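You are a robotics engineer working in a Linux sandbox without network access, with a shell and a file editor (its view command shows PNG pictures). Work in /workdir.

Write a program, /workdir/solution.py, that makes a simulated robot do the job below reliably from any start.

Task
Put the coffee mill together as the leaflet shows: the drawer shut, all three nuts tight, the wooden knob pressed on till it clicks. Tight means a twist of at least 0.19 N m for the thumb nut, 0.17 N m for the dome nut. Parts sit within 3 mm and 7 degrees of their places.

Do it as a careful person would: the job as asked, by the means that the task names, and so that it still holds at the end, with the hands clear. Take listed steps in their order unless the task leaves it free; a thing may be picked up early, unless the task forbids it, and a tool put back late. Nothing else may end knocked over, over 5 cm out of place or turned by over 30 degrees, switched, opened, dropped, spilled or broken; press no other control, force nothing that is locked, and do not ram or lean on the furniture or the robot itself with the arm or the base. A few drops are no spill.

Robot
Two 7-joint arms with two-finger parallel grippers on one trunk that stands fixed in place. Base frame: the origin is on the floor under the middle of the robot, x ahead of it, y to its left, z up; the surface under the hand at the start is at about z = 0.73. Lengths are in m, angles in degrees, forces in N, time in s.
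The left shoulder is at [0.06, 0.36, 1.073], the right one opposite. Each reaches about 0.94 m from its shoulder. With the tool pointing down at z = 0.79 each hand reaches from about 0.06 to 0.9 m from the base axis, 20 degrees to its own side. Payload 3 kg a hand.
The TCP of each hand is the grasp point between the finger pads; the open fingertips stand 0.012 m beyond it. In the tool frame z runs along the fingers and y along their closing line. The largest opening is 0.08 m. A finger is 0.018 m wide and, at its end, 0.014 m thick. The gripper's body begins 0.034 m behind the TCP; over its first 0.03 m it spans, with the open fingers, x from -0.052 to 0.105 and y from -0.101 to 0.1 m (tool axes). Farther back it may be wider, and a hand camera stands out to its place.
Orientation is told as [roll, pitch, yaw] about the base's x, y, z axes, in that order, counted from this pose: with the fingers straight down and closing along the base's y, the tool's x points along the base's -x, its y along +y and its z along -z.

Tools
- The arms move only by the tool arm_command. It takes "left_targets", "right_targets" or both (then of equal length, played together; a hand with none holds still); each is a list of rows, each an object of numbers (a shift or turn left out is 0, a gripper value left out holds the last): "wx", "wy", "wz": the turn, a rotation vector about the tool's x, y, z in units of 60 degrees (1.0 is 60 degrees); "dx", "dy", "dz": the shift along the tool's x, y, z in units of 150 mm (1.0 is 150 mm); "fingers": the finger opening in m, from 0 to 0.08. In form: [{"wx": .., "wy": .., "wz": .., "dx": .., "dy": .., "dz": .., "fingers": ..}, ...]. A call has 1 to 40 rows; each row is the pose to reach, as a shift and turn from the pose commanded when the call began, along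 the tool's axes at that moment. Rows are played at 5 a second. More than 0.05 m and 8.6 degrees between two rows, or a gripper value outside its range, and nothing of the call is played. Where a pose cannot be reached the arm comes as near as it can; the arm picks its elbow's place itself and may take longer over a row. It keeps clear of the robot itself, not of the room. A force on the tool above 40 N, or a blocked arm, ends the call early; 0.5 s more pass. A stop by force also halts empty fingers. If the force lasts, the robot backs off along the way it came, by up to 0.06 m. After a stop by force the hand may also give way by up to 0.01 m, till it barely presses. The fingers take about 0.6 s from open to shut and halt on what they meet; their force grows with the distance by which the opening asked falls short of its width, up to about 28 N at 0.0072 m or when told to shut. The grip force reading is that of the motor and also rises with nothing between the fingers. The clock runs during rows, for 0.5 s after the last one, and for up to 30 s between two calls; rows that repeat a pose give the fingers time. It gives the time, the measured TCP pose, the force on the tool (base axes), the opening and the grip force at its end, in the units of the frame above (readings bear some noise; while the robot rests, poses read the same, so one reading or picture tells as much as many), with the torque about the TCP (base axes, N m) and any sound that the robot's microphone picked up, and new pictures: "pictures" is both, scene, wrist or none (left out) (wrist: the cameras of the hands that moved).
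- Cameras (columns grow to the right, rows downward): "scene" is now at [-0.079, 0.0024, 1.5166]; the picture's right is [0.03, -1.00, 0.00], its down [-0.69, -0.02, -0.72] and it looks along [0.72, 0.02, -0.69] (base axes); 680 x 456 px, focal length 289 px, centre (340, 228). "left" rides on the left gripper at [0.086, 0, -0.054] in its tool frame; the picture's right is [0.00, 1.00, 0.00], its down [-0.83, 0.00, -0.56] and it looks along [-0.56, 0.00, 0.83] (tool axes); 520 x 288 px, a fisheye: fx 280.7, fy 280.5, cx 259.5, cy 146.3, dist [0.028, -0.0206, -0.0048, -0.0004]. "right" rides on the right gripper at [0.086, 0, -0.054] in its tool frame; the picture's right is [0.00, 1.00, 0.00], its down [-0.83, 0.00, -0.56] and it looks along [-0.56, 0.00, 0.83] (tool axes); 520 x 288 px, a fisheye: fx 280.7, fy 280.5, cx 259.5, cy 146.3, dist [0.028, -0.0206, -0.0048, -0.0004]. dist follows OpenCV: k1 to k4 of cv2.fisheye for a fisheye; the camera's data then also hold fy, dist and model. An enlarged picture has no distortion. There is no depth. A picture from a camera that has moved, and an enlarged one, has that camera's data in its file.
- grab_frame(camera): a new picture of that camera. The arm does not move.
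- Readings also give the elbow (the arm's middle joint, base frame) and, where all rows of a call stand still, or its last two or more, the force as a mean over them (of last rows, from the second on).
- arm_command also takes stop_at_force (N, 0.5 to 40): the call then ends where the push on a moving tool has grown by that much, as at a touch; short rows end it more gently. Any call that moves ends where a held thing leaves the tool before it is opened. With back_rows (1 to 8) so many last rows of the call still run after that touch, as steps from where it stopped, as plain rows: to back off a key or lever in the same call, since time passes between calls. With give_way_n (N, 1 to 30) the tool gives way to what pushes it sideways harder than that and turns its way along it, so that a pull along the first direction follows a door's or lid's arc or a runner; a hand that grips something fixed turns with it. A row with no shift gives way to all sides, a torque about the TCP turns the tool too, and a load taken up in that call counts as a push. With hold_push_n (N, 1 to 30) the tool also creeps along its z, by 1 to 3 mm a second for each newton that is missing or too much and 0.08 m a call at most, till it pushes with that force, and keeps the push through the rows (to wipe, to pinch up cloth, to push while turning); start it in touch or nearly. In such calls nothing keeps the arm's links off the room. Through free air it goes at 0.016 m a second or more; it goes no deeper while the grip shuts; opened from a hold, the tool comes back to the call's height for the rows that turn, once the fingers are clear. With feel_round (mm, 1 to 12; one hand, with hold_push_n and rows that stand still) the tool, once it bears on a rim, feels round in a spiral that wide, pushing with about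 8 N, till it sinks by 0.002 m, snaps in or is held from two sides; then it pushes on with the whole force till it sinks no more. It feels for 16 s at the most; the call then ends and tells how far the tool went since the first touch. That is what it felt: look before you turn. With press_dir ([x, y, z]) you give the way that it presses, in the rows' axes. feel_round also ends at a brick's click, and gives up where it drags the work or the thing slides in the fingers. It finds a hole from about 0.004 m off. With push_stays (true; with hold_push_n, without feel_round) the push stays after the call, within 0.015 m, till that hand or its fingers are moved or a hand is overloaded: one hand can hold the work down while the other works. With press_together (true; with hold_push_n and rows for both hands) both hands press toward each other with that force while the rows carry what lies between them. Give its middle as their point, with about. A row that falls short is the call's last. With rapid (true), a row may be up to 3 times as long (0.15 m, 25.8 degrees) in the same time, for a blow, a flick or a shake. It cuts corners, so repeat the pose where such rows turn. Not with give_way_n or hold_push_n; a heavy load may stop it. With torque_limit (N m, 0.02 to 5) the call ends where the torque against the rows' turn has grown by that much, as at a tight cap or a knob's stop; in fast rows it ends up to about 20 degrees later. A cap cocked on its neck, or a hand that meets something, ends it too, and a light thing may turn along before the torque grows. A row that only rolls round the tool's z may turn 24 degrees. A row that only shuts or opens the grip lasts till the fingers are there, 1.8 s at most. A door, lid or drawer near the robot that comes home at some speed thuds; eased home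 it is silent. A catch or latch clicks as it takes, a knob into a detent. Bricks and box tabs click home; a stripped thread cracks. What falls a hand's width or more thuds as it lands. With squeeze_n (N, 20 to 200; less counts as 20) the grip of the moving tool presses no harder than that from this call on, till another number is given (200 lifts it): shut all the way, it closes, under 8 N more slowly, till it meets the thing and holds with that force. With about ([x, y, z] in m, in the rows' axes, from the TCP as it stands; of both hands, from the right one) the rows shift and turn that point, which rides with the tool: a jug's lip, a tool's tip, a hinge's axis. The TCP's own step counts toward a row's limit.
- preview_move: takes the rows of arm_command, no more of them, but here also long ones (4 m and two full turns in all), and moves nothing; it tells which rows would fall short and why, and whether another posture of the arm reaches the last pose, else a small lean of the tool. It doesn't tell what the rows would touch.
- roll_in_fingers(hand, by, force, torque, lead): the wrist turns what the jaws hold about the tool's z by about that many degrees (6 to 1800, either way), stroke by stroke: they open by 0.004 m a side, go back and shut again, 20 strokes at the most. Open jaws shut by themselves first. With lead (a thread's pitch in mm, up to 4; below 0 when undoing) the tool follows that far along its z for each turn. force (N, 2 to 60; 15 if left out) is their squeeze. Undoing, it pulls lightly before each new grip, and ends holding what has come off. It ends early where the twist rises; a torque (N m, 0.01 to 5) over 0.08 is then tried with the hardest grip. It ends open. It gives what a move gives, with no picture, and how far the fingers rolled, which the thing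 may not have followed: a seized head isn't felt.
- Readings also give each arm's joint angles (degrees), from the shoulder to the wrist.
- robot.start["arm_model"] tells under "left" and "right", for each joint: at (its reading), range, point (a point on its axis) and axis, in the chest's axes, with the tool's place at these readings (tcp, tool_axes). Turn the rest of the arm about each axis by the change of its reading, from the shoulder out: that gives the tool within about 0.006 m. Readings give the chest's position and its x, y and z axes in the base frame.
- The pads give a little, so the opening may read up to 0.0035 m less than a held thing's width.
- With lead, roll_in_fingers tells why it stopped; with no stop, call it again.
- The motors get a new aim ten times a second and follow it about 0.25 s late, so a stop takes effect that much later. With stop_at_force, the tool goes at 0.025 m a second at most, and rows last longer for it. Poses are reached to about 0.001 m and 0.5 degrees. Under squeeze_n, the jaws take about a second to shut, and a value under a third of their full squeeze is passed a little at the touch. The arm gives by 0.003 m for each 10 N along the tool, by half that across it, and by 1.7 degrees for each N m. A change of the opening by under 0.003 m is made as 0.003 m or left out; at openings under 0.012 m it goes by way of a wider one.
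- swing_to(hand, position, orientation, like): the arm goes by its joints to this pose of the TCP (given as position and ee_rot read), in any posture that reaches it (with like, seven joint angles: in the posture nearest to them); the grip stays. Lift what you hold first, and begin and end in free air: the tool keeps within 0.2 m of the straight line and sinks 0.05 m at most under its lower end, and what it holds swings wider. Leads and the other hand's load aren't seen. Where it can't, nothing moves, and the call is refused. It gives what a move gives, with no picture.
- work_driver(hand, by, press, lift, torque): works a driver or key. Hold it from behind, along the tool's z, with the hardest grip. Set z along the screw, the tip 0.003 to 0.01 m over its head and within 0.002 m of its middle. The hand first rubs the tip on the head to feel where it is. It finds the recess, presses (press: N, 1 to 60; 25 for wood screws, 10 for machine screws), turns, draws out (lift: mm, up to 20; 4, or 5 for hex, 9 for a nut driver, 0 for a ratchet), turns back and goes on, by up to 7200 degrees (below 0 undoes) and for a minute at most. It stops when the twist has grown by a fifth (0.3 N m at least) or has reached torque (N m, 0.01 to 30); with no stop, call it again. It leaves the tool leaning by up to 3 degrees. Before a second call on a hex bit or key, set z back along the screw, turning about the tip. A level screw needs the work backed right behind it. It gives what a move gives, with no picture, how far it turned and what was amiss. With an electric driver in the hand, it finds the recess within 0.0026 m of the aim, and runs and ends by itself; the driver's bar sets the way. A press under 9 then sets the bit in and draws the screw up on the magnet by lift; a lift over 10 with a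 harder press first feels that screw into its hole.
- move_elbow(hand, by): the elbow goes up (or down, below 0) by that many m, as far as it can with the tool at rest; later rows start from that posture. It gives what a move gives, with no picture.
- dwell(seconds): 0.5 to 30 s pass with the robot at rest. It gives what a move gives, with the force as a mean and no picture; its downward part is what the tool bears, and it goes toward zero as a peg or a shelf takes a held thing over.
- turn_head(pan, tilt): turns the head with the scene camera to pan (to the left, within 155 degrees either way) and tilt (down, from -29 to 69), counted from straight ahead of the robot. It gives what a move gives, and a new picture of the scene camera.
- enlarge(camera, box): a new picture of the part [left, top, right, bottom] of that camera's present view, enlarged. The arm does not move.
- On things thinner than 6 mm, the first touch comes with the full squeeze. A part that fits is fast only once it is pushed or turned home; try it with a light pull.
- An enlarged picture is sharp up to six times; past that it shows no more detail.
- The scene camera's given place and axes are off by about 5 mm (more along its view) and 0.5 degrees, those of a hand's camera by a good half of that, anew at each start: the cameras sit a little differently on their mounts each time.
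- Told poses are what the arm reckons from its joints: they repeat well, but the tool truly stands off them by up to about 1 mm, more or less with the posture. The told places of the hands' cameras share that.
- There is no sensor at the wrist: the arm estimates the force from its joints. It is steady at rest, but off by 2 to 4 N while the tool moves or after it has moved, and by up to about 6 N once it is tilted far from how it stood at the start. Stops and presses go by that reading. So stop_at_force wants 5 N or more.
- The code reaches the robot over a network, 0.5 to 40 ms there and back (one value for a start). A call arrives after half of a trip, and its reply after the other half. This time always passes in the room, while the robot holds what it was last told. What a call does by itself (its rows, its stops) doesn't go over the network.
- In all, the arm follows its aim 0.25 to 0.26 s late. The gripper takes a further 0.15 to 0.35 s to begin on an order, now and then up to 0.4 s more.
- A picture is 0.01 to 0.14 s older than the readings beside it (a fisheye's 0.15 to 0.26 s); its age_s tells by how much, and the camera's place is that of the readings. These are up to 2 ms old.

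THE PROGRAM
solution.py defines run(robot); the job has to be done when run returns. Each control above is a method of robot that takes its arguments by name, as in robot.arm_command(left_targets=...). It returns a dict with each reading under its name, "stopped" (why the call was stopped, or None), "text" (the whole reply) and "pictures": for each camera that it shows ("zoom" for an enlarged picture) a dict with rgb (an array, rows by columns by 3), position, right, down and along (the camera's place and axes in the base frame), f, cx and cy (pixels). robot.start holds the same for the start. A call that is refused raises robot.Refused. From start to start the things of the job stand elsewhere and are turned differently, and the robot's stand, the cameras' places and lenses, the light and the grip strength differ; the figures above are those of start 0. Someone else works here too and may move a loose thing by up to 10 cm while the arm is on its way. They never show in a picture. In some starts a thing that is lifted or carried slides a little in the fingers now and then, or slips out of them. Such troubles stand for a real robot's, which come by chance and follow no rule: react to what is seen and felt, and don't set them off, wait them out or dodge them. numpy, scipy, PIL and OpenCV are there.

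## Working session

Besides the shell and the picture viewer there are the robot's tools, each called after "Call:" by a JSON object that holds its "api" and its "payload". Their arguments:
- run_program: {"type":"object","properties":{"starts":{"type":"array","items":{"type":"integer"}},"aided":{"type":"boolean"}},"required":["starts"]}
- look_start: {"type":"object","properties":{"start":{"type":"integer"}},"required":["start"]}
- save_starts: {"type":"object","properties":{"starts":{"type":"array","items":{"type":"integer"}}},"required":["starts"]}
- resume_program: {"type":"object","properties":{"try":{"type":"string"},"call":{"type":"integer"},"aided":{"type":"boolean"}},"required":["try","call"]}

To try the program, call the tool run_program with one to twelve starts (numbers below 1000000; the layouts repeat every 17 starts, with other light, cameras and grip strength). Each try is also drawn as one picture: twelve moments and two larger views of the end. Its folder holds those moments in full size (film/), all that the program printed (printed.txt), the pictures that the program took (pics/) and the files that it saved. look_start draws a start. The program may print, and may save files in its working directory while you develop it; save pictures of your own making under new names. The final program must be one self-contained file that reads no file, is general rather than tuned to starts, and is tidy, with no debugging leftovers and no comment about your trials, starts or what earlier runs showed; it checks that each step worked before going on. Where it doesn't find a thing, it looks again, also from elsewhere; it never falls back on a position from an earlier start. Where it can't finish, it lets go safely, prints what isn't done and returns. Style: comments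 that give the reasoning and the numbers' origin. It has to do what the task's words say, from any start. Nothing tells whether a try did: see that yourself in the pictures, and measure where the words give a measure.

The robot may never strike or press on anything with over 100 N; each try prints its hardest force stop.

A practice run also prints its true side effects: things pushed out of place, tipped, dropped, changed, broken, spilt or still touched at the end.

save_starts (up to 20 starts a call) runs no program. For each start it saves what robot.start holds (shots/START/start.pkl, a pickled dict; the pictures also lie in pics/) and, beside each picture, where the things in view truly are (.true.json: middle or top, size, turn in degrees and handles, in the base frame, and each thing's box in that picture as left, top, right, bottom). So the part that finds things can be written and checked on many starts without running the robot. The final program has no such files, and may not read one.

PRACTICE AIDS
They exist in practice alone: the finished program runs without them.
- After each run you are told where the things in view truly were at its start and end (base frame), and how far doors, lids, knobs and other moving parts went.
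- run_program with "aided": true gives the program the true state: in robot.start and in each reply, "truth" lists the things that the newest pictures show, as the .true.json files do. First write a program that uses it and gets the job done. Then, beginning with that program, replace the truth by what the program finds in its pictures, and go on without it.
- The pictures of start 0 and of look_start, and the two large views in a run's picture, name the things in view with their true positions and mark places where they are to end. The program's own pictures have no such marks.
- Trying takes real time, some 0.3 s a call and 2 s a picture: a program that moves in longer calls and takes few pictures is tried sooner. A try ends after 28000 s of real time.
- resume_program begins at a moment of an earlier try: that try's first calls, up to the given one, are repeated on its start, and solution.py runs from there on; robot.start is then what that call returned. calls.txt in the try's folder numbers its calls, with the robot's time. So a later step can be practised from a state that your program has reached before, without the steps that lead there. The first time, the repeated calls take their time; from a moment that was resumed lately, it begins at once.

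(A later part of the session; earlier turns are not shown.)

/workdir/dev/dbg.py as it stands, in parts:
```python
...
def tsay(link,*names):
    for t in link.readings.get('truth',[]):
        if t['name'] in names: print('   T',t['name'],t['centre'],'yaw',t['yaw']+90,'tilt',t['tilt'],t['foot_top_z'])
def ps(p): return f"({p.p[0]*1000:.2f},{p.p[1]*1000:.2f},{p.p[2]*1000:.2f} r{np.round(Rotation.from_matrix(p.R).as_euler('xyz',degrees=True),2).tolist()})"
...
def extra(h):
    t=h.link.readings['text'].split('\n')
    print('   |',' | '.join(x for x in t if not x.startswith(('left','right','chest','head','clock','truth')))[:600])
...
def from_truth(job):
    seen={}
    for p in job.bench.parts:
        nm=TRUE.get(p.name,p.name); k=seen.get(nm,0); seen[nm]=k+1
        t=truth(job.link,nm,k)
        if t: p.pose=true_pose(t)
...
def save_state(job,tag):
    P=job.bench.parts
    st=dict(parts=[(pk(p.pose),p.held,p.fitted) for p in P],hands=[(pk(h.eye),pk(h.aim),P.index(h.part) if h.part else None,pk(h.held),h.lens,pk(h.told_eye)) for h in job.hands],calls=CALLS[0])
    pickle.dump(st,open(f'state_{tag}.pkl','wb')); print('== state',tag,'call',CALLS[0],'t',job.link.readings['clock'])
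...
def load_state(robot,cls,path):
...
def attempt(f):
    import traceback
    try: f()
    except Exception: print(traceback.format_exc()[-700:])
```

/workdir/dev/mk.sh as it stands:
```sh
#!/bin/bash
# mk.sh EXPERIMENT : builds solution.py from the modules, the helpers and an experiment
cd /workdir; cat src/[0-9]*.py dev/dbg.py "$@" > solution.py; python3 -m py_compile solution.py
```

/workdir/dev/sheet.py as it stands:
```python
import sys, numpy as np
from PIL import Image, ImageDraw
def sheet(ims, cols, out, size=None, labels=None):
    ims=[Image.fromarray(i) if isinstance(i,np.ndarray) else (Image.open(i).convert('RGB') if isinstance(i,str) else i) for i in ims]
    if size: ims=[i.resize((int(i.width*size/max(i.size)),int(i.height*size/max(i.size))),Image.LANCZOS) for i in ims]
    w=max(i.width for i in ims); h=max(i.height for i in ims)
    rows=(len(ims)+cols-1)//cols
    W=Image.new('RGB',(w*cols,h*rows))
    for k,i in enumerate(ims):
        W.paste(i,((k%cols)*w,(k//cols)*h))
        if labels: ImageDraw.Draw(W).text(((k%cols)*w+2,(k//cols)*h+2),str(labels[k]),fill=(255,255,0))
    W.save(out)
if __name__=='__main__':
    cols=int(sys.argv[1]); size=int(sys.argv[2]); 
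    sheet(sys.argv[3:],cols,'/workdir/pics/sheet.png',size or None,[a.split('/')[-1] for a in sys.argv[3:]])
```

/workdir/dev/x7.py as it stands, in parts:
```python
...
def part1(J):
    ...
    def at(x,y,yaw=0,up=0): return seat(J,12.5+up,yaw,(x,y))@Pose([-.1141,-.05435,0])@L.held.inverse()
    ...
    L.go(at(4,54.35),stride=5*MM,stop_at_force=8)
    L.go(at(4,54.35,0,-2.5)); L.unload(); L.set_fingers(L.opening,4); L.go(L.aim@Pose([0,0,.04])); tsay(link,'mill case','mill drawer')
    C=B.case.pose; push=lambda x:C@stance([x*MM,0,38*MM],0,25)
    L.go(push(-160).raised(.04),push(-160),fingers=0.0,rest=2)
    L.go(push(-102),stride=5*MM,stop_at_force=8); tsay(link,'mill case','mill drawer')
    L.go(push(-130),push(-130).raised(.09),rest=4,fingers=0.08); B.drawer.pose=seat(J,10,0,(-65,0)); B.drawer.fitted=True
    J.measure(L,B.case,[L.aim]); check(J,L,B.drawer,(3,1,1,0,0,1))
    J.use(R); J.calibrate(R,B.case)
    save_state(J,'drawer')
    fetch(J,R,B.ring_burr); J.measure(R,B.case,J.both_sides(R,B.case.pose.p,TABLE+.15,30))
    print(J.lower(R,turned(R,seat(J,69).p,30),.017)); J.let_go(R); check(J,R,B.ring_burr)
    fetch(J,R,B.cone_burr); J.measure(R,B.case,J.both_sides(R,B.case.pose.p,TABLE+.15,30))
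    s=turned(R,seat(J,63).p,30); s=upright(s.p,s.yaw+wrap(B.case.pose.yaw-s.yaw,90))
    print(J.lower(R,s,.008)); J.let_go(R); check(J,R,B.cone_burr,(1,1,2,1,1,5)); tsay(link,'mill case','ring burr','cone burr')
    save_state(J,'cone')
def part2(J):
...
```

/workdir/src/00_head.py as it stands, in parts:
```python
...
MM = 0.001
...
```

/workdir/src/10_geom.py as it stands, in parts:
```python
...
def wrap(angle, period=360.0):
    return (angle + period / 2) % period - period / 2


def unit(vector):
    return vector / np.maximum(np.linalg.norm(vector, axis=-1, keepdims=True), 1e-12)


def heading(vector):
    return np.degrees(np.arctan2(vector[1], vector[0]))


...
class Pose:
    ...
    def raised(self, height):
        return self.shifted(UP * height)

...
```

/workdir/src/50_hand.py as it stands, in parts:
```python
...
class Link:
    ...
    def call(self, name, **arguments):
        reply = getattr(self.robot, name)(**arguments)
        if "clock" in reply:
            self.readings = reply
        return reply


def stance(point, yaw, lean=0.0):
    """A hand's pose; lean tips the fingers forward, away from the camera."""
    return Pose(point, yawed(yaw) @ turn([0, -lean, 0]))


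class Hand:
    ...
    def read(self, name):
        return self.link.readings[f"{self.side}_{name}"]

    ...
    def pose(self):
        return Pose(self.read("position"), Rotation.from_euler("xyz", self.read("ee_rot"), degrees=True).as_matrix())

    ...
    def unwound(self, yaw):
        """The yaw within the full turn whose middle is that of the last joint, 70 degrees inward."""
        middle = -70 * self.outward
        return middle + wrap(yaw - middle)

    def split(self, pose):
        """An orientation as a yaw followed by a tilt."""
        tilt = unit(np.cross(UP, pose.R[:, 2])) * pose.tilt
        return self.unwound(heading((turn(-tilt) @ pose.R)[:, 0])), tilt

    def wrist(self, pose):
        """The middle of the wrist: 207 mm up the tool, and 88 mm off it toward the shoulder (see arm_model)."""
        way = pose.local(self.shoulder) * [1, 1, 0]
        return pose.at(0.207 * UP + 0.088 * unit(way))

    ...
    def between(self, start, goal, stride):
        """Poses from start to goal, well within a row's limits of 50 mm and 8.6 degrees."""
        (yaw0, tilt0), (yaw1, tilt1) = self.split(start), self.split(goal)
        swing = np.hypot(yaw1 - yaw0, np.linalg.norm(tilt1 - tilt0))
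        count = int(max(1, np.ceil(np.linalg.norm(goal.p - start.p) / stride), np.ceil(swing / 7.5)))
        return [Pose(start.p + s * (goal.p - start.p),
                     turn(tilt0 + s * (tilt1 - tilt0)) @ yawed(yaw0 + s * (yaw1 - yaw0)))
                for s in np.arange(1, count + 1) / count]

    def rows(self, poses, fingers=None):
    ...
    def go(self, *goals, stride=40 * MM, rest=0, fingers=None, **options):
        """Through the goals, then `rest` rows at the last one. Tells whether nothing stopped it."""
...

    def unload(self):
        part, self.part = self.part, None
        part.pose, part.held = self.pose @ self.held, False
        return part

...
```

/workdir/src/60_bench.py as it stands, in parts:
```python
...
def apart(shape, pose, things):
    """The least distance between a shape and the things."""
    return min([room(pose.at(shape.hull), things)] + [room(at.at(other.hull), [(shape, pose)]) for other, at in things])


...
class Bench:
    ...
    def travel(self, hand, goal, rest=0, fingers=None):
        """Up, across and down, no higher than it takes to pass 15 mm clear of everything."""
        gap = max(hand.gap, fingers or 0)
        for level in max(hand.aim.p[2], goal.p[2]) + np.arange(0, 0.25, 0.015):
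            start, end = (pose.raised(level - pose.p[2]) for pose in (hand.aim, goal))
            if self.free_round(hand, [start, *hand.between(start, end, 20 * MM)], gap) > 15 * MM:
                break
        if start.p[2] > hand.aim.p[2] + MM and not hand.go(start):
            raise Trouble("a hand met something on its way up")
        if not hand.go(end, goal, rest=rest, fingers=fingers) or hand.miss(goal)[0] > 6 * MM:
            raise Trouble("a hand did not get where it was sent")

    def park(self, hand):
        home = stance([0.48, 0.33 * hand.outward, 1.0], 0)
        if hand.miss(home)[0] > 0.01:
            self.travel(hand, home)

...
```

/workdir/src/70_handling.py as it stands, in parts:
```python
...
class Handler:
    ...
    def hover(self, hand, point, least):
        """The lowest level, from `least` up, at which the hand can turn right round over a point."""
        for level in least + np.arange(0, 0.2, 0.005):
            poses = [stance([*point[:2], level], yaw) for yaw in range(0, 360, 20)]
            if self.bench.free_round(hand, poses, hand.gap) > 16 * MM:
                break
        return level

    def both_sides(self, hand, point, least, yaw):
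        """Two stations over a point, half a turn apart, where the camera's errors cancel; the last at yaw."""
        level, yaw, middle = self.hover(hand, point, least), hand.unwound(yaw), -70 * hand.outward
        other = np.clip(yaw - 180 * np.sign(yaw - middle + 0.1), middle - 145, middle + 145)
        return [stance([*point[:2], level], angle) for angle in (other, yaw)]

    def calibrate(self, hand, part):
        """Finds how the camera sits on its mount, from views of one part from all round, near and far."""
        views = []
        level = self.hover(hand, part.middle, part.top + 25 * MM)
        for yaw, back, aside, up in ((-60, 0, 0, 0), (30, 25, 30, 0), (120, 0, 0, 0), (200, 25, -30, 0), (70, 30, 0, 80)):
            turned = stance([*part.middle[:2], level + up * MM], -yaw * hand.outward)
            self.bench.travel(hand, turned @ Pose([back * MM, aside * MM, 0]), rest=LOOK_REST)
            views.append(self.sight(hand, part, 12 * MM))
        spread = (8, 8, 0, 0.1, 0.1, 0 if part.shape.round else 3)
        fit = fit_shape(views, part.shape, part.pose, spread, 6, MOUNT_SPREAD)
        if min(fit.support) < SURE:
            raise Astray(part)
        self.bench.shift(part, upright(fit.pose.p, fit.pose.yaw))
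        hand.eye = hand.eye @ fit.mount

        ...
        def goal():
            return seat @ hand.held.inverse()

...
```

View /workdir/runs/018_start0/film.png

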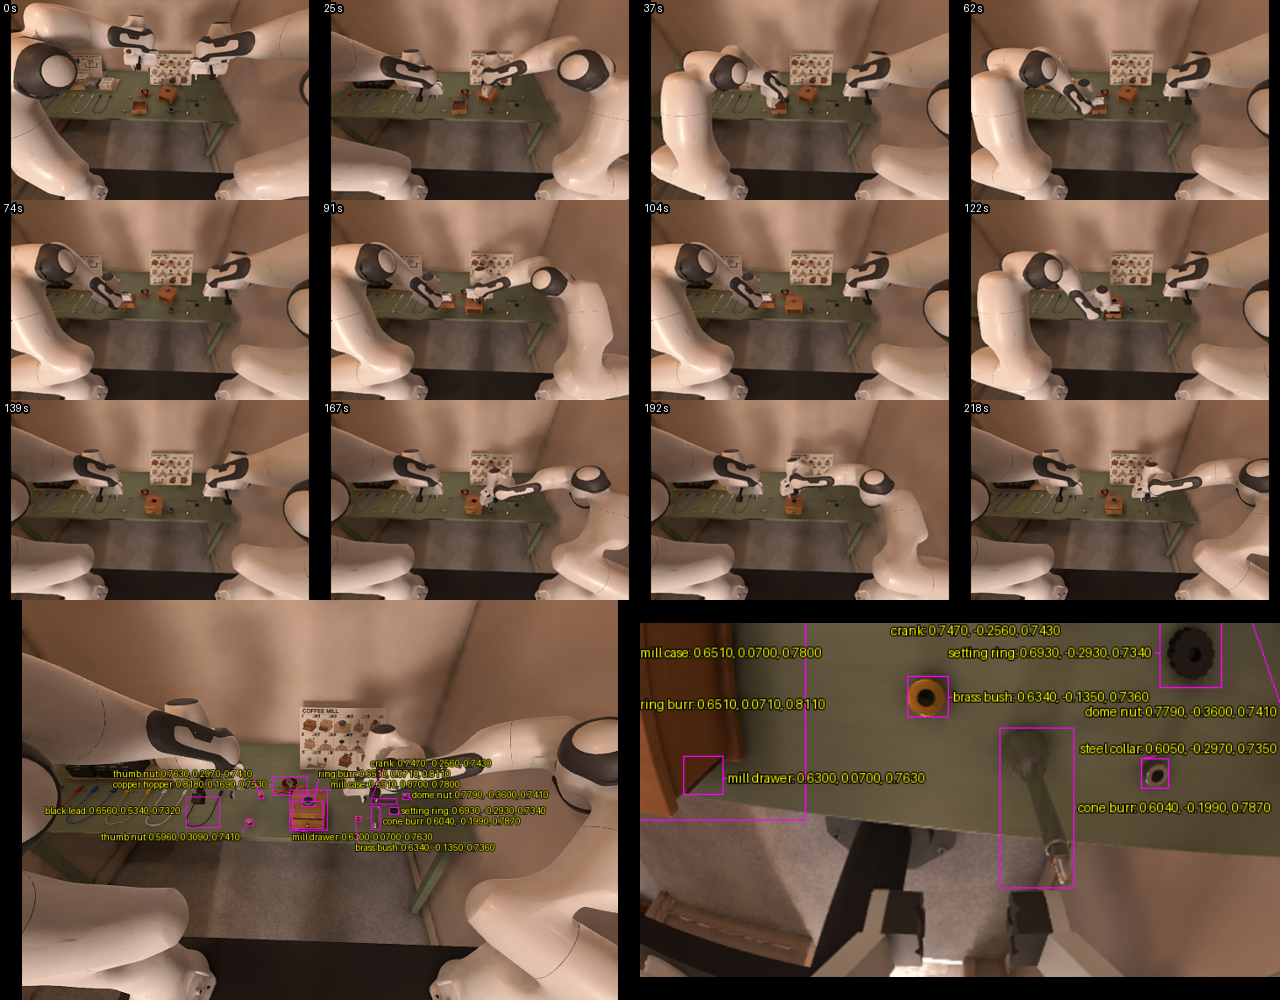

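```bash
cd /workdir; head -34 runs/018_start0/printed.txt | cut -c1-260; grep -h -i "wall\|elbow" runs/00*/printed.txt runs/01[0-5]*/printed.txt | head -20 | cut -c1-250
```

```text
  fit[1] ring (615.87,-67.47,730.00 r[-0.01, -0.02, 6.0]) d[-0.13, 0.53, 0.0] sup[0.96, 0.86, 0.95, 0.98, 0.78] mount (-2.71,1.95,-0.11 r[-0.12, 0.21, -0.53])
site (650.00,70.00,730.00 r[0.0, 0.0, 0.0])
  fit[2] drawer (588.59,189.45,730.00 r[0.01, -0.02, 6.38]) d[1.05, 0.91, 0.0] sup[0.84, 0.87, 0.77, 0.87, 0.88] mount (2.47,-1.25,-4.09 r[0.13, -0.25, -0.04])
  fit[3] drawer (588.71,189.21,730.12 r[0.0, 0.0, 6.36]) d[0.13, -0.24, 0.12] sup[0.88]
  fit[4] drawer (588.52,189.31,730.12 r[0.0, 0.0, 6.36]) d[-0.2, 0.1, 0.0] sup[0.88]
took drawer l t71 (609.80,244.10,780.90 r[0.0, -14.9, 6.2]) F[0.0, 1.1, -1.7] T[0.07, 0.13, -0.04] gap 0.0048 27.7 
  fit[5] case (783.36,-40.41,729.97 r[0.0, 0.0, -26.78]) d[0.36, 0.59, -0.03] sup[0.87]
  fit[6] case (783.03,-40.46,729.83 r[0.0, 0.0, -26.78]) d[-0.33, -0.06, -0.14] sup[0.9]
  load[7] case (0.05,44.50,-89.43 r[0.0, 0.0, -0.08]) seen d [-0.52, 0.56, 0.03] [-0.31, 0.0, -0.04] [0.77, 0.84, 0.72] SLID gap 0.0485
   T mill case [0.65, 0.07, 0.78] yaw 0.0 tilt 0 [0.73, 0.831]
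  fit[8] case (650.22,69.74,729.90 r[0.0, 0.0, -0.34]) d[-0.25, -0.63, -0.1] sup[0.68, 0.8]
  load[9] drawer (-35.77,-51.88,-28.27 r[0.15, 15.0, 0.19]) seen d [-0.58, 0.26, -0.22] [0.17, -0.41, -0.34] [0.83, 0.84, 0.85] SLID gap 0.0048
(-60.8, 52, -4) l t115 (503.10,126.10,778.90 r[-0.2, -14.5, -4.3]) err [-0.5, -0.08, 0.08] [0.16, 0.08, -0.11] F[-0.5, -0.2, -2.8] T[-0.08, 0.03, -0.09] gap 0.0048 27.8 
(-60.3, 56.2, -4) l t116 (503.60,130.30,779.00 r[-0.2, -14.5, -4.4]) err [-0.53, -0.08, 0.18] [0.16, 0.08, -0.21] F[0.0, -0.6, -2.6] T[-0.02, 0.1, -0.14] gap 0.0048 28.1 
(-58, 56, -0.5) l t117 (506.00,124.40,778.40 r[-0.4, -14.4, -0.6]) err [-0.34, -0.5, -0.42] [-0.04, 0.19, 0.04] F[0.1, 0.7, -1.4] T[-0.03, 0.23, -0.09] gap 0.0048 28.0 
(-46, 54.35) l t118 (518.20,122.90,778.80 r[-0.3, -14.4, -0.2]) err [-0.14, 0.48, -0.02] [0.05, 0.19, -0.03] F[-1.5, -0.5, -1.5] T[0.08, 0.05, -0.01] gap 0.0048 28.1 
  fit[10] case (649.08,71.21,729.10 r[0.0, 0.0, -0.82]) d[-1.14, 1.47, -0.8] sup[1.0]
   T mill case [0.65, 0.07, 0.78] yaw 0.0 tilt 0 [0.73, 0.831]
   T mill drawer [0.584, 0.07, 0.763] yaw 0.0 tilt 0 [0.74, 0.786]
   T mill case [0.651, 0.07, 0.78] yaw 0.0 tilt 0 [0.73, 0.831]
   T mill drawer [0.63, 0.07, 0.763] yaw 0.0 tilt 0 [0.74, 0.786]
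  fit[11] case (652.34,69.70,729.64 r[0.0, 0.0, -0.87]) d[2.11, -0.04, -0.26] sup[0.8]
  fit[12] drawer (588.38,70.02,739.38 r[0.0, 0.0, -0.81]) d[1.04, -0.68, -0.26] sup[1.0]
   in case frame (-63.95,-0.66,9.74 r[0.0, 0.0, 0.06])
  fit[13] case (651.28,70.23,729.64 r[0.01, -0.02, -0.2]) d[-1.06, 0.53, 0.0] sup[0.83, 0.92, 0.93, 0.92, 0.9] mount (-0.30,0.00,-0.10 r[0.04, 0.01, 0.19])
== state drawer call 98 t 160.6
  fit[14] ring (615.81,-67.48,729.83 r[0.0, 0.0, 6.0]) d[-0.06, -0.01, -0.17] sup[0.99, 0.96]
  fit[15] ring (615.63,-67.62,730.08 r[0.0, 0.0, 6.0]) d[-0.18, -0.14, 0.25] sup[0.93]
took ring burr r t185 (615.90,-67.80,774.30 r[0.2, -0.1, 57.9]) F[-0.8, -1.4, -1.6] T[0.25, 0.0, 0.02] gap 0.053 28.0 
  fit[16] case (651.23,70.20,729.43 r[0.0, 0.0, -0.22]) d[-0.05, -0.02, -0.21] sup[0.8, 0.96]
  load[17] ring burr (0.04,-0.10,-29.57 r[-0.2, -0.1, -52.0]) seen d [-0.17, -0.14, 0.5] [0.21, -0.13, -0.0] [0.92, 0.92, 0.92]  gap 0.053
  STOP r t208 (650.80,70.90,828.00 r[0.0, -0.1, 30.2]) F[-2.2, -2.2, 2.2] T[0.38, -0.08, 0.15] gap 0.053 27.7 stopped in row 7 (right hand): the force on the tool changed by as much as was asked; the commanded pose now lies on the row's line, as far along as t
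-4.170725458108038e-06
  fit[18] ring (650.87,70.51,799.21 r[-0.12, -0.16, -21.8]) d[-0.05, -0.34, 0.79] sup[0.99]
left_elbow: [0.0349, 0.3789, 1.3979]
right_elbow: [0.096, -0.347, 1.397]
left_elbow: [0.035, 0.379, 1.398]
right_elbow: [0.2749, -0.2602, 1.298]
left_elbow: [-0.016, 0.3809, 1.39]
right_elbow: [0.3099, -0.2239, 1.233]
```

```bash
cd /workdir; cat > dev/x8.py <<'E'
def run(robot):
    J=Handler(robot); from_truth(J); B=J.bench; L,R=J.hands; link=J.link
    def el(t): print(t,f"t{link.readings['clock']:.1f}",np.round(R.read('elbow'),3).tolist(),R.read('joint angles'),ps(R.pose),link.readings['stopped'] or '')
    B.park(L); P=[.65,-.05,.95]
    R.go(stance(P,0)); el('start')
    for y in (100,200,100,0,-70,0,200,0):
        R.go(stance(P,y)); el(f'slow {y}')
    link.call('move_elbow',hand='right',by=0.2); el('up'); extra(R)
    def roll(y):
        y0=R.split(R.aim)[0]; n=int(np.ceil(abs(y-y0)/23)); ps_=[stance(P,y0+(y-y0)*k/n) for k in range(1,n+1)]
        link.call('arm_command',right_targets=R.rows(ps_)); R.aim=ps_[-1]
    for y in (100,200,0,200,0): roll(y); el(f'roll {y}')
    link.call('move_elbow',hand='right',by=0.2); el('up')
    for d in (100,100,-200):
        q=list(R.read('joint angles')); q[6]+=d; y=R.split(R.pose)[0]+d
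        link.call('swing_to',hand='right',position=P,orientation=[0,0,float(wrap(y))],like=q); el(f'swing {d}'); extra(R)
    R.aim=stance(P,0); R.go(rest=2); el('rest')
    R.go(stance([.62,-.15,.9],0)); el('a'); R.go(stance([.62,-.15,.9],150)); el('b');  link.call('move_elbow',hand='right',by=0.2); el('up'); R.go(stance([.62,-.15,.9],205)); el('c'); link.call('move_elbow',hand='right',by=0.2); el('up'); R.go(rest=1); el('rest')
    R.go(stance([.6,-.3,1.0],0)); el('home')
    k=B.knob.pose.at([0,0,.03]); rad=heading(k-R.shoulder)
    for lean in (-40,-46,-52):
        g=stance(k,rad+180,lean); print(np.linalg.norm(R.wrist(g)-R.shoulder), robot.preview_move(right_targets=R.rows([g.raised(.1),g]))['text'][:400])
E
dev/mk.sh dev/x8.py
```

```text
(no output)
```

Call:
{"api": "run_program", "payload": {"starts": [0], "aided": true}}

```text
start 0: the program ran to its end; ended at 77 s after 31 calls; force stops 0; side effects: none; picture: runs/019_start0/film.png
truly, at the start (base frame, m): mill case middle [0.783, -0.041, 0.78], turned -117.0 degrees; mill drawer middle [0.632, 0.194, 0.753], turned -83.0 degrees; ring burr middle [0.616, -0.068, 0.742], turned -84.0 degrees; cone burr middle [0.604, -0.199, 0.787], turned -89.0 degrees; copper hopper middle [0.818, 0.169, 0.753], turned -71.0 degrees; brass bush middle [0.634, -0.135, 0.736], turned -117.0 degrees; setting ring middle [0.693, -0.293, 0.734], turned -83.0 degrees; steel collar middle [0.605, -0.297, 0.735], turned -72.0 degrees; crank middle [0.747, -0.256, 0.743], turned -93.0 degrees; thumb nut middle [0.596, 0.309, 0.741], turned -80.0 degrees; thumb nut middle [0.763, 0.297, 0.741], turned -89.0 degrees; dome nut middle [0.779, -0.36, 0.741], turned -83.0 degrees; wooden knob middle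 [0.927, -0.17, 0.75], turned -80.0 degrees
truly, at the end (base frame, m): mill case middle [0.783, -0.041, 0.78], turned -117.0 degrees; mill drawer middle [0.632, 0.194, 0.753], turned -83.0 degrees; ring burr middle [0.616, -0.068, 0.742], turned -84.0 degrees; cone burr middle [0.604, -0.199, 0.787], turned -89.0 degrees; copper hopper middle [0.818, 0.169, 0.753], turned -71.0 degrees; brass bush middle [0.634, -0.135, 0.736], turned -117.0 degrees; setting ring middle [0.693, -0.293, 0.734], turned -83.0 degrees; steel collar middle [0.605, -0.297, 0.735], turned -72.0 degrees; crank middle [0.747, -0.256, 0.743], turned -93.0 degrees; thumb nut middle [0.596, 0.309, 0.741], turned -80.0 degrees; thumb nut middle [0.763, 0.297, 0.741], turned -89.0 degrees; dome nut middle [0.779, -0.36, 0.741], turned -83.0 degrees; wooden knob middle [0.927, -0.17, 0.75], turned -80.0 degrees; black lead middle [0.656, 0.534, 0.732]; black plug middle [0.778, 0.486, 0.736], turned -90.0 degrees
0,950.20 r[0.1, 0.2, -159.6]) 
roll 0 t41.0 [0.263, -0.275, 1.314] [18.9, 27.9, 10.0, 98.2, -5.5, 54.5, 31.4] (650.40,-50.00,949.90 r[0.1, 0.2, -0.3]) 
roll 200 t43.3 [0.299, -0.34, 1.294] [-8.9, 35.8, 43.8, 97.0, -28.5, 58.8, -155.7] (650.70,-49.90,949.80 r[0.2, 0.0, -159.7]) 
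roll 0 t45.7 [0.262, -0.275, 1.315] [19.1, 27.8, 9.9, 98.5, -5.7, 54.0, 31.6] (650.40,-49.60,950.30 r[0.1, -0.2, -0.4]) 
up t46.5 [0.263, -0.275, 1.315] [19.1, 27.8, 9.9, 98.4, -5.7, 54.1, 31.4] (650.30,-49.80,950.10 r[0.1, -0.2, -0.1]) 
swing 100 t49.9 [0.369, -0.438, 1.144] [-29.2, 76.9, 89.7, 92.9, -76.6, 89.1, -36.5] (650.20,-50.80,949.60 r[0.2, -0.1, 100.0]) 
   | 
swing 100 t52.9 [0.369, -0.438, 1.146] [-29.2, 76.5, 89.4, 93.1, -76.4, 88.7, -136.5] (649.80,-50.20,950.00 r[-0.1, -0.1, -159.9]) 
   | 
swing -200 t58.1 [0.172, -0.058, 1.128] [-95.4, -80.7, 87.3, 93.0, 80.4, 92.0, -8.9] (650.20,-50.30,949.90 r[-0.1, -0.1, 0.1]) 
   | 
rest t59.0 [0.171, -0.058, 1.128] [-95.4, -80.6, 87.3, 93.0, 80.4, 92.0, -9.0] (650.00,-50.30,950.00 r[-0.1, -0.1, 0.2]) 
a t60.1 [0.151, -0.049, 1.112] [-91.5, -83.0, 89.8, 110.8, 83.5, 87.6, -22.4] (619.20,-150.10,899.60 r[0.1, -0.2, 0.2]) 
b t64.6 [0.153, -0.054, 1.141] [-91.9, -76.6, 93.2, 110.5, 78.5, 82.5, -171.6] (620.50,-149.90,899.70 r[0.1, -0.1, 150.3]) 
up t66.7 [0.214, -0.224, 1.327] [-124.8, -26.3, 143.8, 115.8, 21.8, 44.6, -144.1] (620.50,-150.50,899.70 r[0.1, 0.0, 150.1]) 
c t68.8 [0.215, -0.228, 1.328] [-126.5, -25.7, 145.7, 115.9, 20.5, 44.3, -198.4] (620.40,-149.90,900.00 r[0.0, 0.0, -154.7]) 
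up t69.9 [0.226, -0.257, 1.334] [-139.6, -22.8, 159.5, 116.4, 11.5, 42.7, -192.3] (620.60,-150.40,899.80 r[0.0, 0.0, -154.8]) 
rest t70.6 [0.226, -0.256, 1.334] [-139.6, -22.8, 159.5, 116.4, 11.6, 42.7, -192.4] (620.50,-150.20,899.90 r[0.0, 0.0, -154.8]) 
home t76.7 [0.156, -0.192, 1.336] [-94.5, -32.5, 94.2, 122.3, 37.9, 61.3, -20.1] (600.20,-300.20,999.90 r[0.2, 0.2, 0.0]) 
0.7187718337111503 right hand would fall short: row 1, 2 (row 1: joint 7 at its end (1 is at the shoulder); short by 0.037 m and 16.0 degrees; another posture of the arm reaches the last pose)
0.7163255485000333 right hand would fall short: row 1, 2 (row 1: joint 7 at its end (1 is at the shoulder); short by 0.025 m and 10.0 degrees; another posture of the arm reaches the last pose)
0.7171112997496337 right hand would fall short: row 1, 2 (row 1: joint 7 at its end (1 is at the shoulder); short by 0.011 m and 5.0 degrees; another posture of the arm reaches the last pose)
```

```bash
cd /workdir; head -16 runs/019_start0/printed.txt | cut -c1-200
```

```text
start t4.5 [0.264, -0.277, 1.314] [18.0, 28.0, 11.3, 98.1, -6.6, 54.6, 31.7] (649.90,-49.80,950.70 r[-0.1, 0.1, 0.0]) 
slow 100 t7.8 [0.28, -0.305, 1.309] [4.4, 30.4, 27.1, 97.9, -16.3, 55.7, -62.6] (650.20,-49.80,950.00 r[0.0, 0.1, 100.2]) 
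slow 200 t11.1 [0.298, -0.34, 1.296] [-8.9, 35.4, 43.5, 97.6, -28.0, 58.2, -155.8] (650.00,-50.00,950.20 r[-0.1, 0.2, -159.8]) 
slow 100 t14.4 [0.279, -0.304, 1.309] [5.1, 30.2, 26.2, 97.9, -15.7, 55.6, -62.6] (650.20,-50.60,950.00 r[0.0, 0.1, 99.8]) 
slow 0 t17.7 [0.263, -0.275, 1.314] [19.2, 27.9, 9.7, 98.1, -5.4, 54.5, 31.0] (650.30,-50.50,950.20 r[-0.0, 0.2, -0.1]) 
slow -70 t20.3 [0.253, -0.256, 1.315] [28.9, 27.5, -1.5, 98.4, 1.1, 54.1, 97.2] (650.20,-50.50,950.00 r[-0.0, 0.2, -70.2]) 
slow 0 t22.9 [0.262, -0.274, 1.315] [19.5, 27.8, 9.4, 98.3, -5.4, 54.4, 30.9] (649.90,-51.00,950.20 r[-0.1, 0.1, 0.1]) 
slow 200 t28.8 [0.298, -0.34, 1.295] [-8.9, 35.6, 43.7, 97.4, -28.4, 58.5, -155.6] (650.00,-50.60,950.20 r[0.2, 0.2, -159.8]) 
slow 0 t34.7 [0.262, -0.275, 1.315] [18.9, 27.7, 10.0, 98.5, -5.6, 54.0, 31.3] (650.30,-50.50,950.50 r[0.2, -0.2, -0.2]) 
up t35.5 [0.263, -0.275, 1.315] [19.0, 27.8, 10.0, 98.5, -5.6, 54.0, 31.3] (650.10,-50.10,950.20 r[0.2, -0.1, -0.2]) 
   | 
roll 100 t37.0 [0.278, -0.303, 1.309] [5.5, 30.0, 25.8, 97.9, -15.5, 55.5, -63.3] (650.60,-50.00,950.50 r[-0.1, 0.2, 100.5]) 
roll 200 t38.6 [0.299, -0.341, 1.295] [-9.3, 35.7, 44.0, 97.4, -28.5, 58.5, -155.7] (650.50,-50.40,950.20 r[0.1, 0.2, -159.6]) 
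roll 0 t41.0 [0.263, -0.275, 1.314] [18.9, 27.9, 10.0, 98.2, -5.5, 54.5, 31.4] (650.40,-50.00,949.90 r[0.1, 0.2, -0.3]) 
roll 200 t43.3 [0.299, -0.34, 1.294] [-8.9, 35.8, 43.8, 97.0, -28.5, 58.8, -155.7] (650.70,-49.90,949.80 r[0.2, 0.0, -159.7]) 
roll 0 t45.7 [0.262, -0.275, 1.315] [19.1, 27.8, 9.9, 98.5, -5.7, 54.0, 31.6] (650.40,-49.60,950.30 r[0.1, -0.2, -0.4]) 
```

```bash
cd /workdir; python3 - <<'E'
p='src/50_hand.py'; s=open(p).read()
s=s.replace('''        """Poses from start to goal, well within a row's limits of 50 mm and 8.6 degrees."""
''','''        """Poses from start to goal, within a row's limits: 50 mm and 8.6 degrees, or 24 of pure roll."""
''')
s=s.replace('''        count = int(max(1, np.ceil(np.linalg.norm(goal.p - start.p) / stride), np.ceil(swing / 7.5)))
''','''        shift = np.linalg.norm(goal.p - start.p)
        rolls = shift < 1e-9 and max(start.tilt, goal.tilt) < 1e-4
        count = int(max(1, np.ceil(shift / stride), np.ceil(swing / (20 if rolls else 7.5))))
''')
s=s.replace('''    def unload(self):''','''    def raise_elbow(self):
        """Turns of the wrist walk the elbow sideways bit by bit, and there is a wall on the right."""
        ahead = unit((self.wrist(self.pose) - self.shoulder) * [1, 1, 0])
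        if abs(np.cross(ahead, self.read("elbow") - self.shoulder)[2]) > 55 * MM:
            self.link.call("move_elbow", hand=self.side, by=0.2)

    def unload(self):''')
open(p,'w').write(s)
p='src/60_bench.py'; s=open(p).read()
s=s.replace('''        if not hand.go(end, goal, rest''','''        hand.raise_elbow()
        if not hand.go(end, goal, rest''')
s=s.replace('''        if start.p[2] > hand.aim.p[2] + MM and not hand.go(start):''','''        if start.p[2] > hand.aim.p[2] + 0.1 * MM and not hand.go(start):''')
open(p,'w').write(s)
p='src/70_handling.py'; s=open(p).read()
a=s.index('    def both_sides'); b=s.index('    def calibrate')
s=s[:a]+'''    def both_sides(self, hand, point, least, yaw):
        """Two stations over a point, the second at this yaw. From two sides, height and distance come apart."""
        level, yaw = self.hover(hand, point, least), hand.unwound(yaw)
        other = yaw - 140 * np.sign(yaw + 30 * hand.outward + 0.1)
        other = np.clip(other * -hand.outward, -70, 200) * -hand.outward
        return [stance([*point[:2], level], angle) for angle in (other, yaw)]

'''+s[b:]
s=s.replace("((-60, 0, 0, 0), (30, 25, 30, 0), (120, 0, 0, 0), (200, 25, -30, 0), (70, 30, 0, 80))","((-65, 0, 0, 0), (15, 25, 30, 0), (95, 0, 0, 0), (175, 25, -30, 0), (70, 30, 0, 80))")
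open(p,'w').write(s)
p='dev/dbg.py'; s=open(p).read()
s+='''_re=Hand.raise_elbow
def raise_elbow(self):
    e=self.read('elbow'); t=self.link.readings['clock']; _re(self)
    if self.link.readings['clock']!=t: print('  elbow',self.side,np.round(e,2).tolist(),'->',np.round(self.read('elbow'),2).tolist(),f"{self.link.readings['clock']-t:.1f}s")
Hand.raise_elbow=raise_elbow
'''
open(p,'w').write(s)
s=open('dev/x7.py').read()
s=s.replace("    save_state(J,'drawer')\n","    save_state(J,'drawer')\ndef part1b(J):\n    B=J.bench; L,R=J.hands; link=J.link\n")
s=s[:s.index('def run(robot)')]
open('dev/x7.py','w').write(s)
open('dev/x9.py','w').write('''def run(robot):
    J=load_state(robot,Handler,'/workdir/runs/018_start0/state_drawer.pkl'); tsay(J.link,'mill case','mill drawer')
    attempt(lambda:(part1b(J),part2(J)))
''')
E
dev/mk.sh dev/x7.py dev/x9.py
```

```text
(no output)
```

Call:
{"api": "resume_program", "payload": {"try": "018_start0", "call": 98, "aided": true}}

```text
start 0: the program ran to its end; ended at 392 s after 123 calls; force stops 0; side effects: mill hopper is still touched; mill burr is still touched; picture: runs/020_start0/film.png
truly, at the start (base frame, m): mill case middle [0.783, -0.041, 0.78], turned -117.0 degrees; mill drawer middle [0.632, 0.194, 0.753], turned -83.0 degrees; ring burr middle [0.616, -0.068, 0.742], turned -84.0 degrees; cone burr middle [0.604, -0.199, 0.787], turned -89.0 degrees; copper hopper middle [0.818, 0.169, 0.753], turned -71.0 degrees; brass bush middle [0.634, -0.135, 0.736], turned -117.0 degrees; setting ring middle [0.693, -0.293, 0.734], turned -83.0 degrees; steel collar middle [0.605, -0.297, 0.735], turned -72.0 degrees; crank middle [0.747, -0.256, 0.743], turned -93.0 degrees; thumb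 nut middle [0.596, 0.309, 0.741], turned -80.0 degrees; thumb nut middle [0.763, 0.297, 0.741], turned -89.0 degrees; dome nut middle [0.779, -0.36, 0.741], turned -83.0 degrees; wooden knob middle [0.927, -0.17, 0.75], turned -80.0 degrees
truly, at the end (base frame, m): mill case middle [0.583, 0.046, 0.78], turned -151.0 degrees; mill drawer middle [0.572, 0.065, 0.763], turned -151.0 degrees; cone burr middle [0.578, 0.047, 0.85], turned -150.0 degrees; copper hopper middle [0.581, 0.046, 0.84], turned -106.0 degrees; brass bush middle [0.634, -0.135, 0.736], turned -117.0 degrees; setting ring middle [0.693, -0.293, 0.734], turned -83.0 degrees; steel collar middle [0.605, -0.297, 0.735], turned -72.0 degrees; crank middle [0.747, -0.256, 0.743], turned -93.0 degrees; thumb nut middle [0.602, 0.114, 0.836], turned -70.0 degrees; thumb nut middle [0.763, 0.297, 0.741], turned -89.0 degrees; dome nut middle [0.779, -0.36, 0.741], turned -83.0 degrees; wooden knob middle [0.927, -0.17, 0.75], turned -80.0 degrees; black lead middle [0.656, 0.534, 0.732]
 state hopper call 189 t 290.1
  fit[18] thumb (596.25,309.73,729.08 r[0.0, 0.0, 10.0]) d[0.25, 0.73, -0.92] sup[0.92, 0.83]
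  fit[19] thumb (596.97,309.26,728.35 r[0.0, 0.0, 10.0]) d[0.72, -0.46, -0.73] sup[0.98]
took thumb nut l t307 (596.00,309.40,766.60 r[0.3, 0.1, -20.3]) F[-0.8, -0.2, -2.7] T[-0.04, -0.03, 0.02] gap 0.0236 28.1 
  fit[20] case (651.81,69.95,728.56 r[0.0, 0.0, -0.64]) d[0.12, -0.83, -0.45] sup[0.85, 0.89]
  load[21] thumb nut (-0.24,-0.12,-23.52 r[-0.31, 0.07, 30.3]) seen d [0.58, -0.11, -2.18] [0.12, 0.36, 0.0] [0.91, 0.93, 0.93] SLID gap 0.0236
  STOP l t325 (602.00,120.80,850.40 r[0.1, -0.2, -0.6]) F[-1.0, -0.6, -0.9] T[-0.04, 0.19, 0.04] gap 0.0236 27.6 stopped in row 4 (left hand): the force on the tool changed by as much as was asked; the commanded pose now lies on the row's line, as far along as the tool got
0.006140931059152588
on stud l t325 (602.00,120.80,850.40 r[0.1, -0.2, -0.6]) F[-1.0, -0.6, -0.9] T[-0.04, 0.19, 0.04] gap 0.0236 27.6 stopped in row 4 (left hand): the force on the tool changed by as much as was asked; the commanded pose now lies on the row's line, as far along as the tool got
   T thumb nut [0.601, 0.121, 0.837] yaw 29.0 tilt 0 [0.826, 0.848]
   T thumb nut [0.763, 0.297, 0.741] yaw 1.0 tilt 0 [0.73, 0.752]
== state nut_on call 216 t 325.0
roll 90 l t332 (601.60,120.40,850.10 r[0.3, 0.1, -90.1]) F[0.7, 0.3, -1.4] T[-0.03, 0.18, 0.03] gap 0.0377 0.0 
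   | fingers rolled: 90.0 | strokes: 2
   T mill case [0.651, 0.07, 0.78] yaw 0.0 tilt 0 [0.73, 0.831]
   T thumb nut [0.601, 0.121, 0.837] yaw -61.0 tilt 0 [0.826, 0.848]
   T thumb nut [0.763, 0.297, 0.741] yaw 1.0 tilt 0 [0.73, 0.752]
roll 180 l t368 (602.20,116.40,851.50 r[0.9, -0.2, -88.4]) F[0.2, -0.4, -1.4] T[-0.03, 0.24, -0.17] gap 0.0377 0.0 
   | fingers rolled: 180.0 | strokes: 5
   T mill case [0.623, 0.049, 0.78] yaw -28.0 tilt 0 [0.73, 0.831]
   T thumb nut [0.602, 0.117, 0.836] yaw 119.0 tilt 0 [0.825, 0.847]
   T thumb nut [0.763, 0.297, 0.741] yaw 1.0 tilt 0 [0.73, 0.752]
roll 360 l t392 (602.80,115.40,853.70 r[0.6, -0.3, 174.3]) F[1.0, 0.3, -2.3] T[0.08, -0.01, 0.06] gap 0.0369 0.0 it turns too hard, or the strokes slip, at about 0.28 N m
   | fingers rolled: 71.0 | strokes: 4 | stopped: it turns too hard, or the strokes slip, at about 0.28 N m
   T mill case [0.583, 0.046, 0.78] yaw -61.0 tilt 0 [0.73, 0.831]
   T thumb nut [0.602, 0.114, 0.836] yaw 20.0 tilt 0 [0.825, 0.847]
   T thumb nut [0.763, 0.297, 0.741] yaw 1.0 tilt 0 [0.73, 0.752]
```

```bash
cd /workdir; head -44 runs/020_start0/printed.txt | cut -c1-215; ls runs/020_start0/*.jpg | tr '\n' ' '; cd runs/020_start0; python3 ../../dev/sheet.py 3 420 v013*.jpg v014*.jpg v015*.jpg v016*.jpg v017*.jpg v018*.jpg v019*.jpg v020*.jpg v021*.jpg
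```

```text
   T mill case [0.651, 0.07, 0.78] yaw 0.0 tilt 0 [0.73, 0.831]
   T mill drawer [0.63, 0.07, 0.763] yaw 0.0 tilt 0 [0.74, 0.786]
  elbow right [0.35, -0.26, 1.19] -> [0.31, -0.22, 1.23] 1.5s
  fit[1] ring (615.72,-67.51,729.87 r[0.0, 0.0, 6.0]) d[-0.15, -0.04, -0.13] sup[0.97, 0.95]
  fit[2] ring (615.81,-67.56,730.15 r[0.0, 0.0, 6.0]) d[0.1, -0.05, 0.28] sup[0.95]
took ring burr r t182 (614.90,-68.10,774.80 r[-0.1, -0.1, 57.7]) F[0.3, -0.6, -1.5] T[0.14, 0.2, 0.04] gap 0.053 28.2 
  fit[3] case (651.15,70.27,729.41 r[0.0, 0.0, -0.25]) d[-0.13, 0.04, -0.23] sup[0.9, 0.96]
  load[4] ring burr (0.40,0.05,-29.53 r[-0.02, 0.14, -51.7]) seen d [-0.19, -0.18, 0.25] [0.09, -0.01, -0.0] [0.92, 0.92, 0.87]  gap 0.053
0.0004626378511574103
  fit[5] ring (651.26,69.99,799.13 r[0.14, 0.02, -21.6]) d[0.05, -0.11, 0.26] sup[0.99]
   in case frame (0.11,-0.28,69.72 r[0.14, 0.02, -21.35])
  fit[6] cone (604.24,-199.04,729.94 r[0.0, 0.0, 1.25]) d[0.24, -0.04, -0.06] sup[0.79, 0.77]
  fit[7] cone (604.55,-198.71,729.57 r[0.0, 0.0, 1.25]) d[0.31, 0.33, -0.37] sup[0.77]
took cone burr r t216 (604.50,-199.30,832.90 r[-0.1, 0.1, 31.9]) F[-0.9, 0.2, -1.8] T[0.02, 0.02, -0.03] gap 0.01 28.7 
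  fit[8] case (651.20,70.95,729.45 r[0.0, 0.0, -0.24]) d[0.05, 0.68, 0.04] sup[0.8, 0.95]
  load[9] cone burr (0.03,0.15,-87.96 r[0.09, 0.05, -30.65]) seen d [0.43, 0.01, -0.12] [0.15, -0.21, 0.02] [0.83, 0.83, 0.83]  gap 0.01
  STOP r t233 (650.80,70.70,880.90 r[-0.1, -0.2, 30.3]) F[1.8, 0.4, 1.7] T[0.15, 0.1, 0.12] gap 0.01 27.7 stopped in row 4 (right hand): the force on the tool changed by as much as was asked; the commanded pose now 
0.0004937810335884363
  fit[10] cone (651.36,70.68,792.77 r[0.25, 0.06, -1.04]) d[0.27, -0.19, -0.17] sup[0.92]
   in case frame (0.16,-0.27,63.32 r[0.25, 0.06, -0.79])
   T mill case [0.651, 0.07, 0.78] yaw 0.0 tilt 0 [0.73, 0.831]
   T ring burr [0.651, 0.07, 0.811] yaw -22.0 tilt 0 [0.799, 0.823]
   T cone burr [0.651, 0.07, 0.85] yaw 0.0 tilt 0 [0.793, 0.907]
== state cone call 153 t 236.6
  fit[11] hopper (818.42,169.78,729.92 r[0.0, 0.0, 18.45]) d[0.42, 0.78, -0.08] sup[0.95]
  fit[12] hopper (818.52,169.46,729.61 r[0.0, 0.0, 18.45]) d[0.1, -0.32, -0.3] sup[0.94]
took hopper l t258 (818.70,169.90,794.40 r[-0.0, 36.0, -161.4]) F[1.0, 0.3, -4.7] T[0.03, 0.18, -0.02] gap 0.0282 27.8 
  load[13] hopper (29.49,-0.00,-40.61 r[-0.11, 36.0, 179.82]) seen d [0.75, -0.14, 0.19] [0.17, 0.01, -0.14] [0.96, 0.95, 0.95] SLID gap 0.0282
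[45, 225]
  fit[14] case (651.68,70.78,729.00 r[0.0, 0.0, -0.54]) d[0.48, -0.17, -0.44] sup[0.71, 0.83, 0.97]
  load[15] hopper (30.23,-0.14,-40.42 r[-0.31, 35.99, 179.56]) seen d [0.17, 0.02, -0.03] [0.03, -0.05, -0.01] [0.9, 0.9, 0.9]  gap 0.0282
  STOP l t286 (652.20,71.90,865.40 r[0.1, 36.0, -135.3]) F[-1.2, -0.2, -0.7] T[-0.01, 0.0, -0.01] gap 0.0282 28.1 stopped in row 32 (left hand): the force on the tool changed by as much as was asked; the commanded p
0.0009251942498728072
hopper l t286 (652.20,71.90,865.40 r[0.1, 36.0, -135.3]) F[-1.2, -0.2, -0.7] T[-0.01, 0.0, -0.01] gap 0.0282 28.1 stopped in row 32 (left hand): the force on the tool changed by as much as was asked; the commanded p
   T mill case [0.651, 0.07, 0.78] yaw 0.0 tilt 0 [0.73, 0.831]
   T cone burr [0.651, 0.07, 0.85] yaw 0.0 tilt 0 [0.793, 0.907]
   T copper hopper [0.651, 0.071, 0.838] yaw 45.0 tilt 0 [0.815, 0.862]
   T mill case [0.651, 0.07, 0.78] yaw 0.0 tilt 0 [0.73, 0.831]
   T cone burr [0.651, 0.07, 0.85] yaw 0.0 tilt 0 [0.793, 0.907]
   T copper hopper [0.651, 0.071, 0.838] yaw 45.0 tilt 0 [0.815, 0.862]
  fit[17] hopper (651.80,71.79,814.21 r[-0.13, -0.01, 44.36]) d[0.15, 0.34, -0.72] sup[0.95]
   in case frame (0.11,1.01,85.21 r[-0.13, -0.01, 44.9])
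== state hopper call 189 t 290.1
  fit[18] thumb (596.25,309.73,729.08 r[0.0, 0.0, 10.0]) d[0.25, 0.73, -0.92] sup[0.92, 0.83]
runs/020_start0/v001_ring.jpg runs/020_start0/v002_ring.jpg runs/020_start0/v003_case.jpg runs/020_start0/v004_held.jpg runs/020_start0/v005_ring.jpg runs/020_start0/v006_cone.jpg runs/020_start0/v007_cone.jpg runs/020_start0/v008_case.jpg runs/020_start0/v009_held.jpg runs/020_start0/v010_cone.jpg runs/020_start0/v011_hopper.jpg runs/020_start0/v012_hopper.jpg runs/020_start0/v013_held.jpg runs/020_start0/v014_case.jpg runs/020_start0/v015_held.jpg runs/020_start0/v016_hop.jpg runs/020_start0/v017_hopper.jpg runs/020_start0/v018_thumb.jpg runs/020_start0/v019_thumb.jpg runs/020_start0/v020_case.jpg runs/020_start0/v021_held.jpg runs/020_start0/v022_nut.jpg 
```

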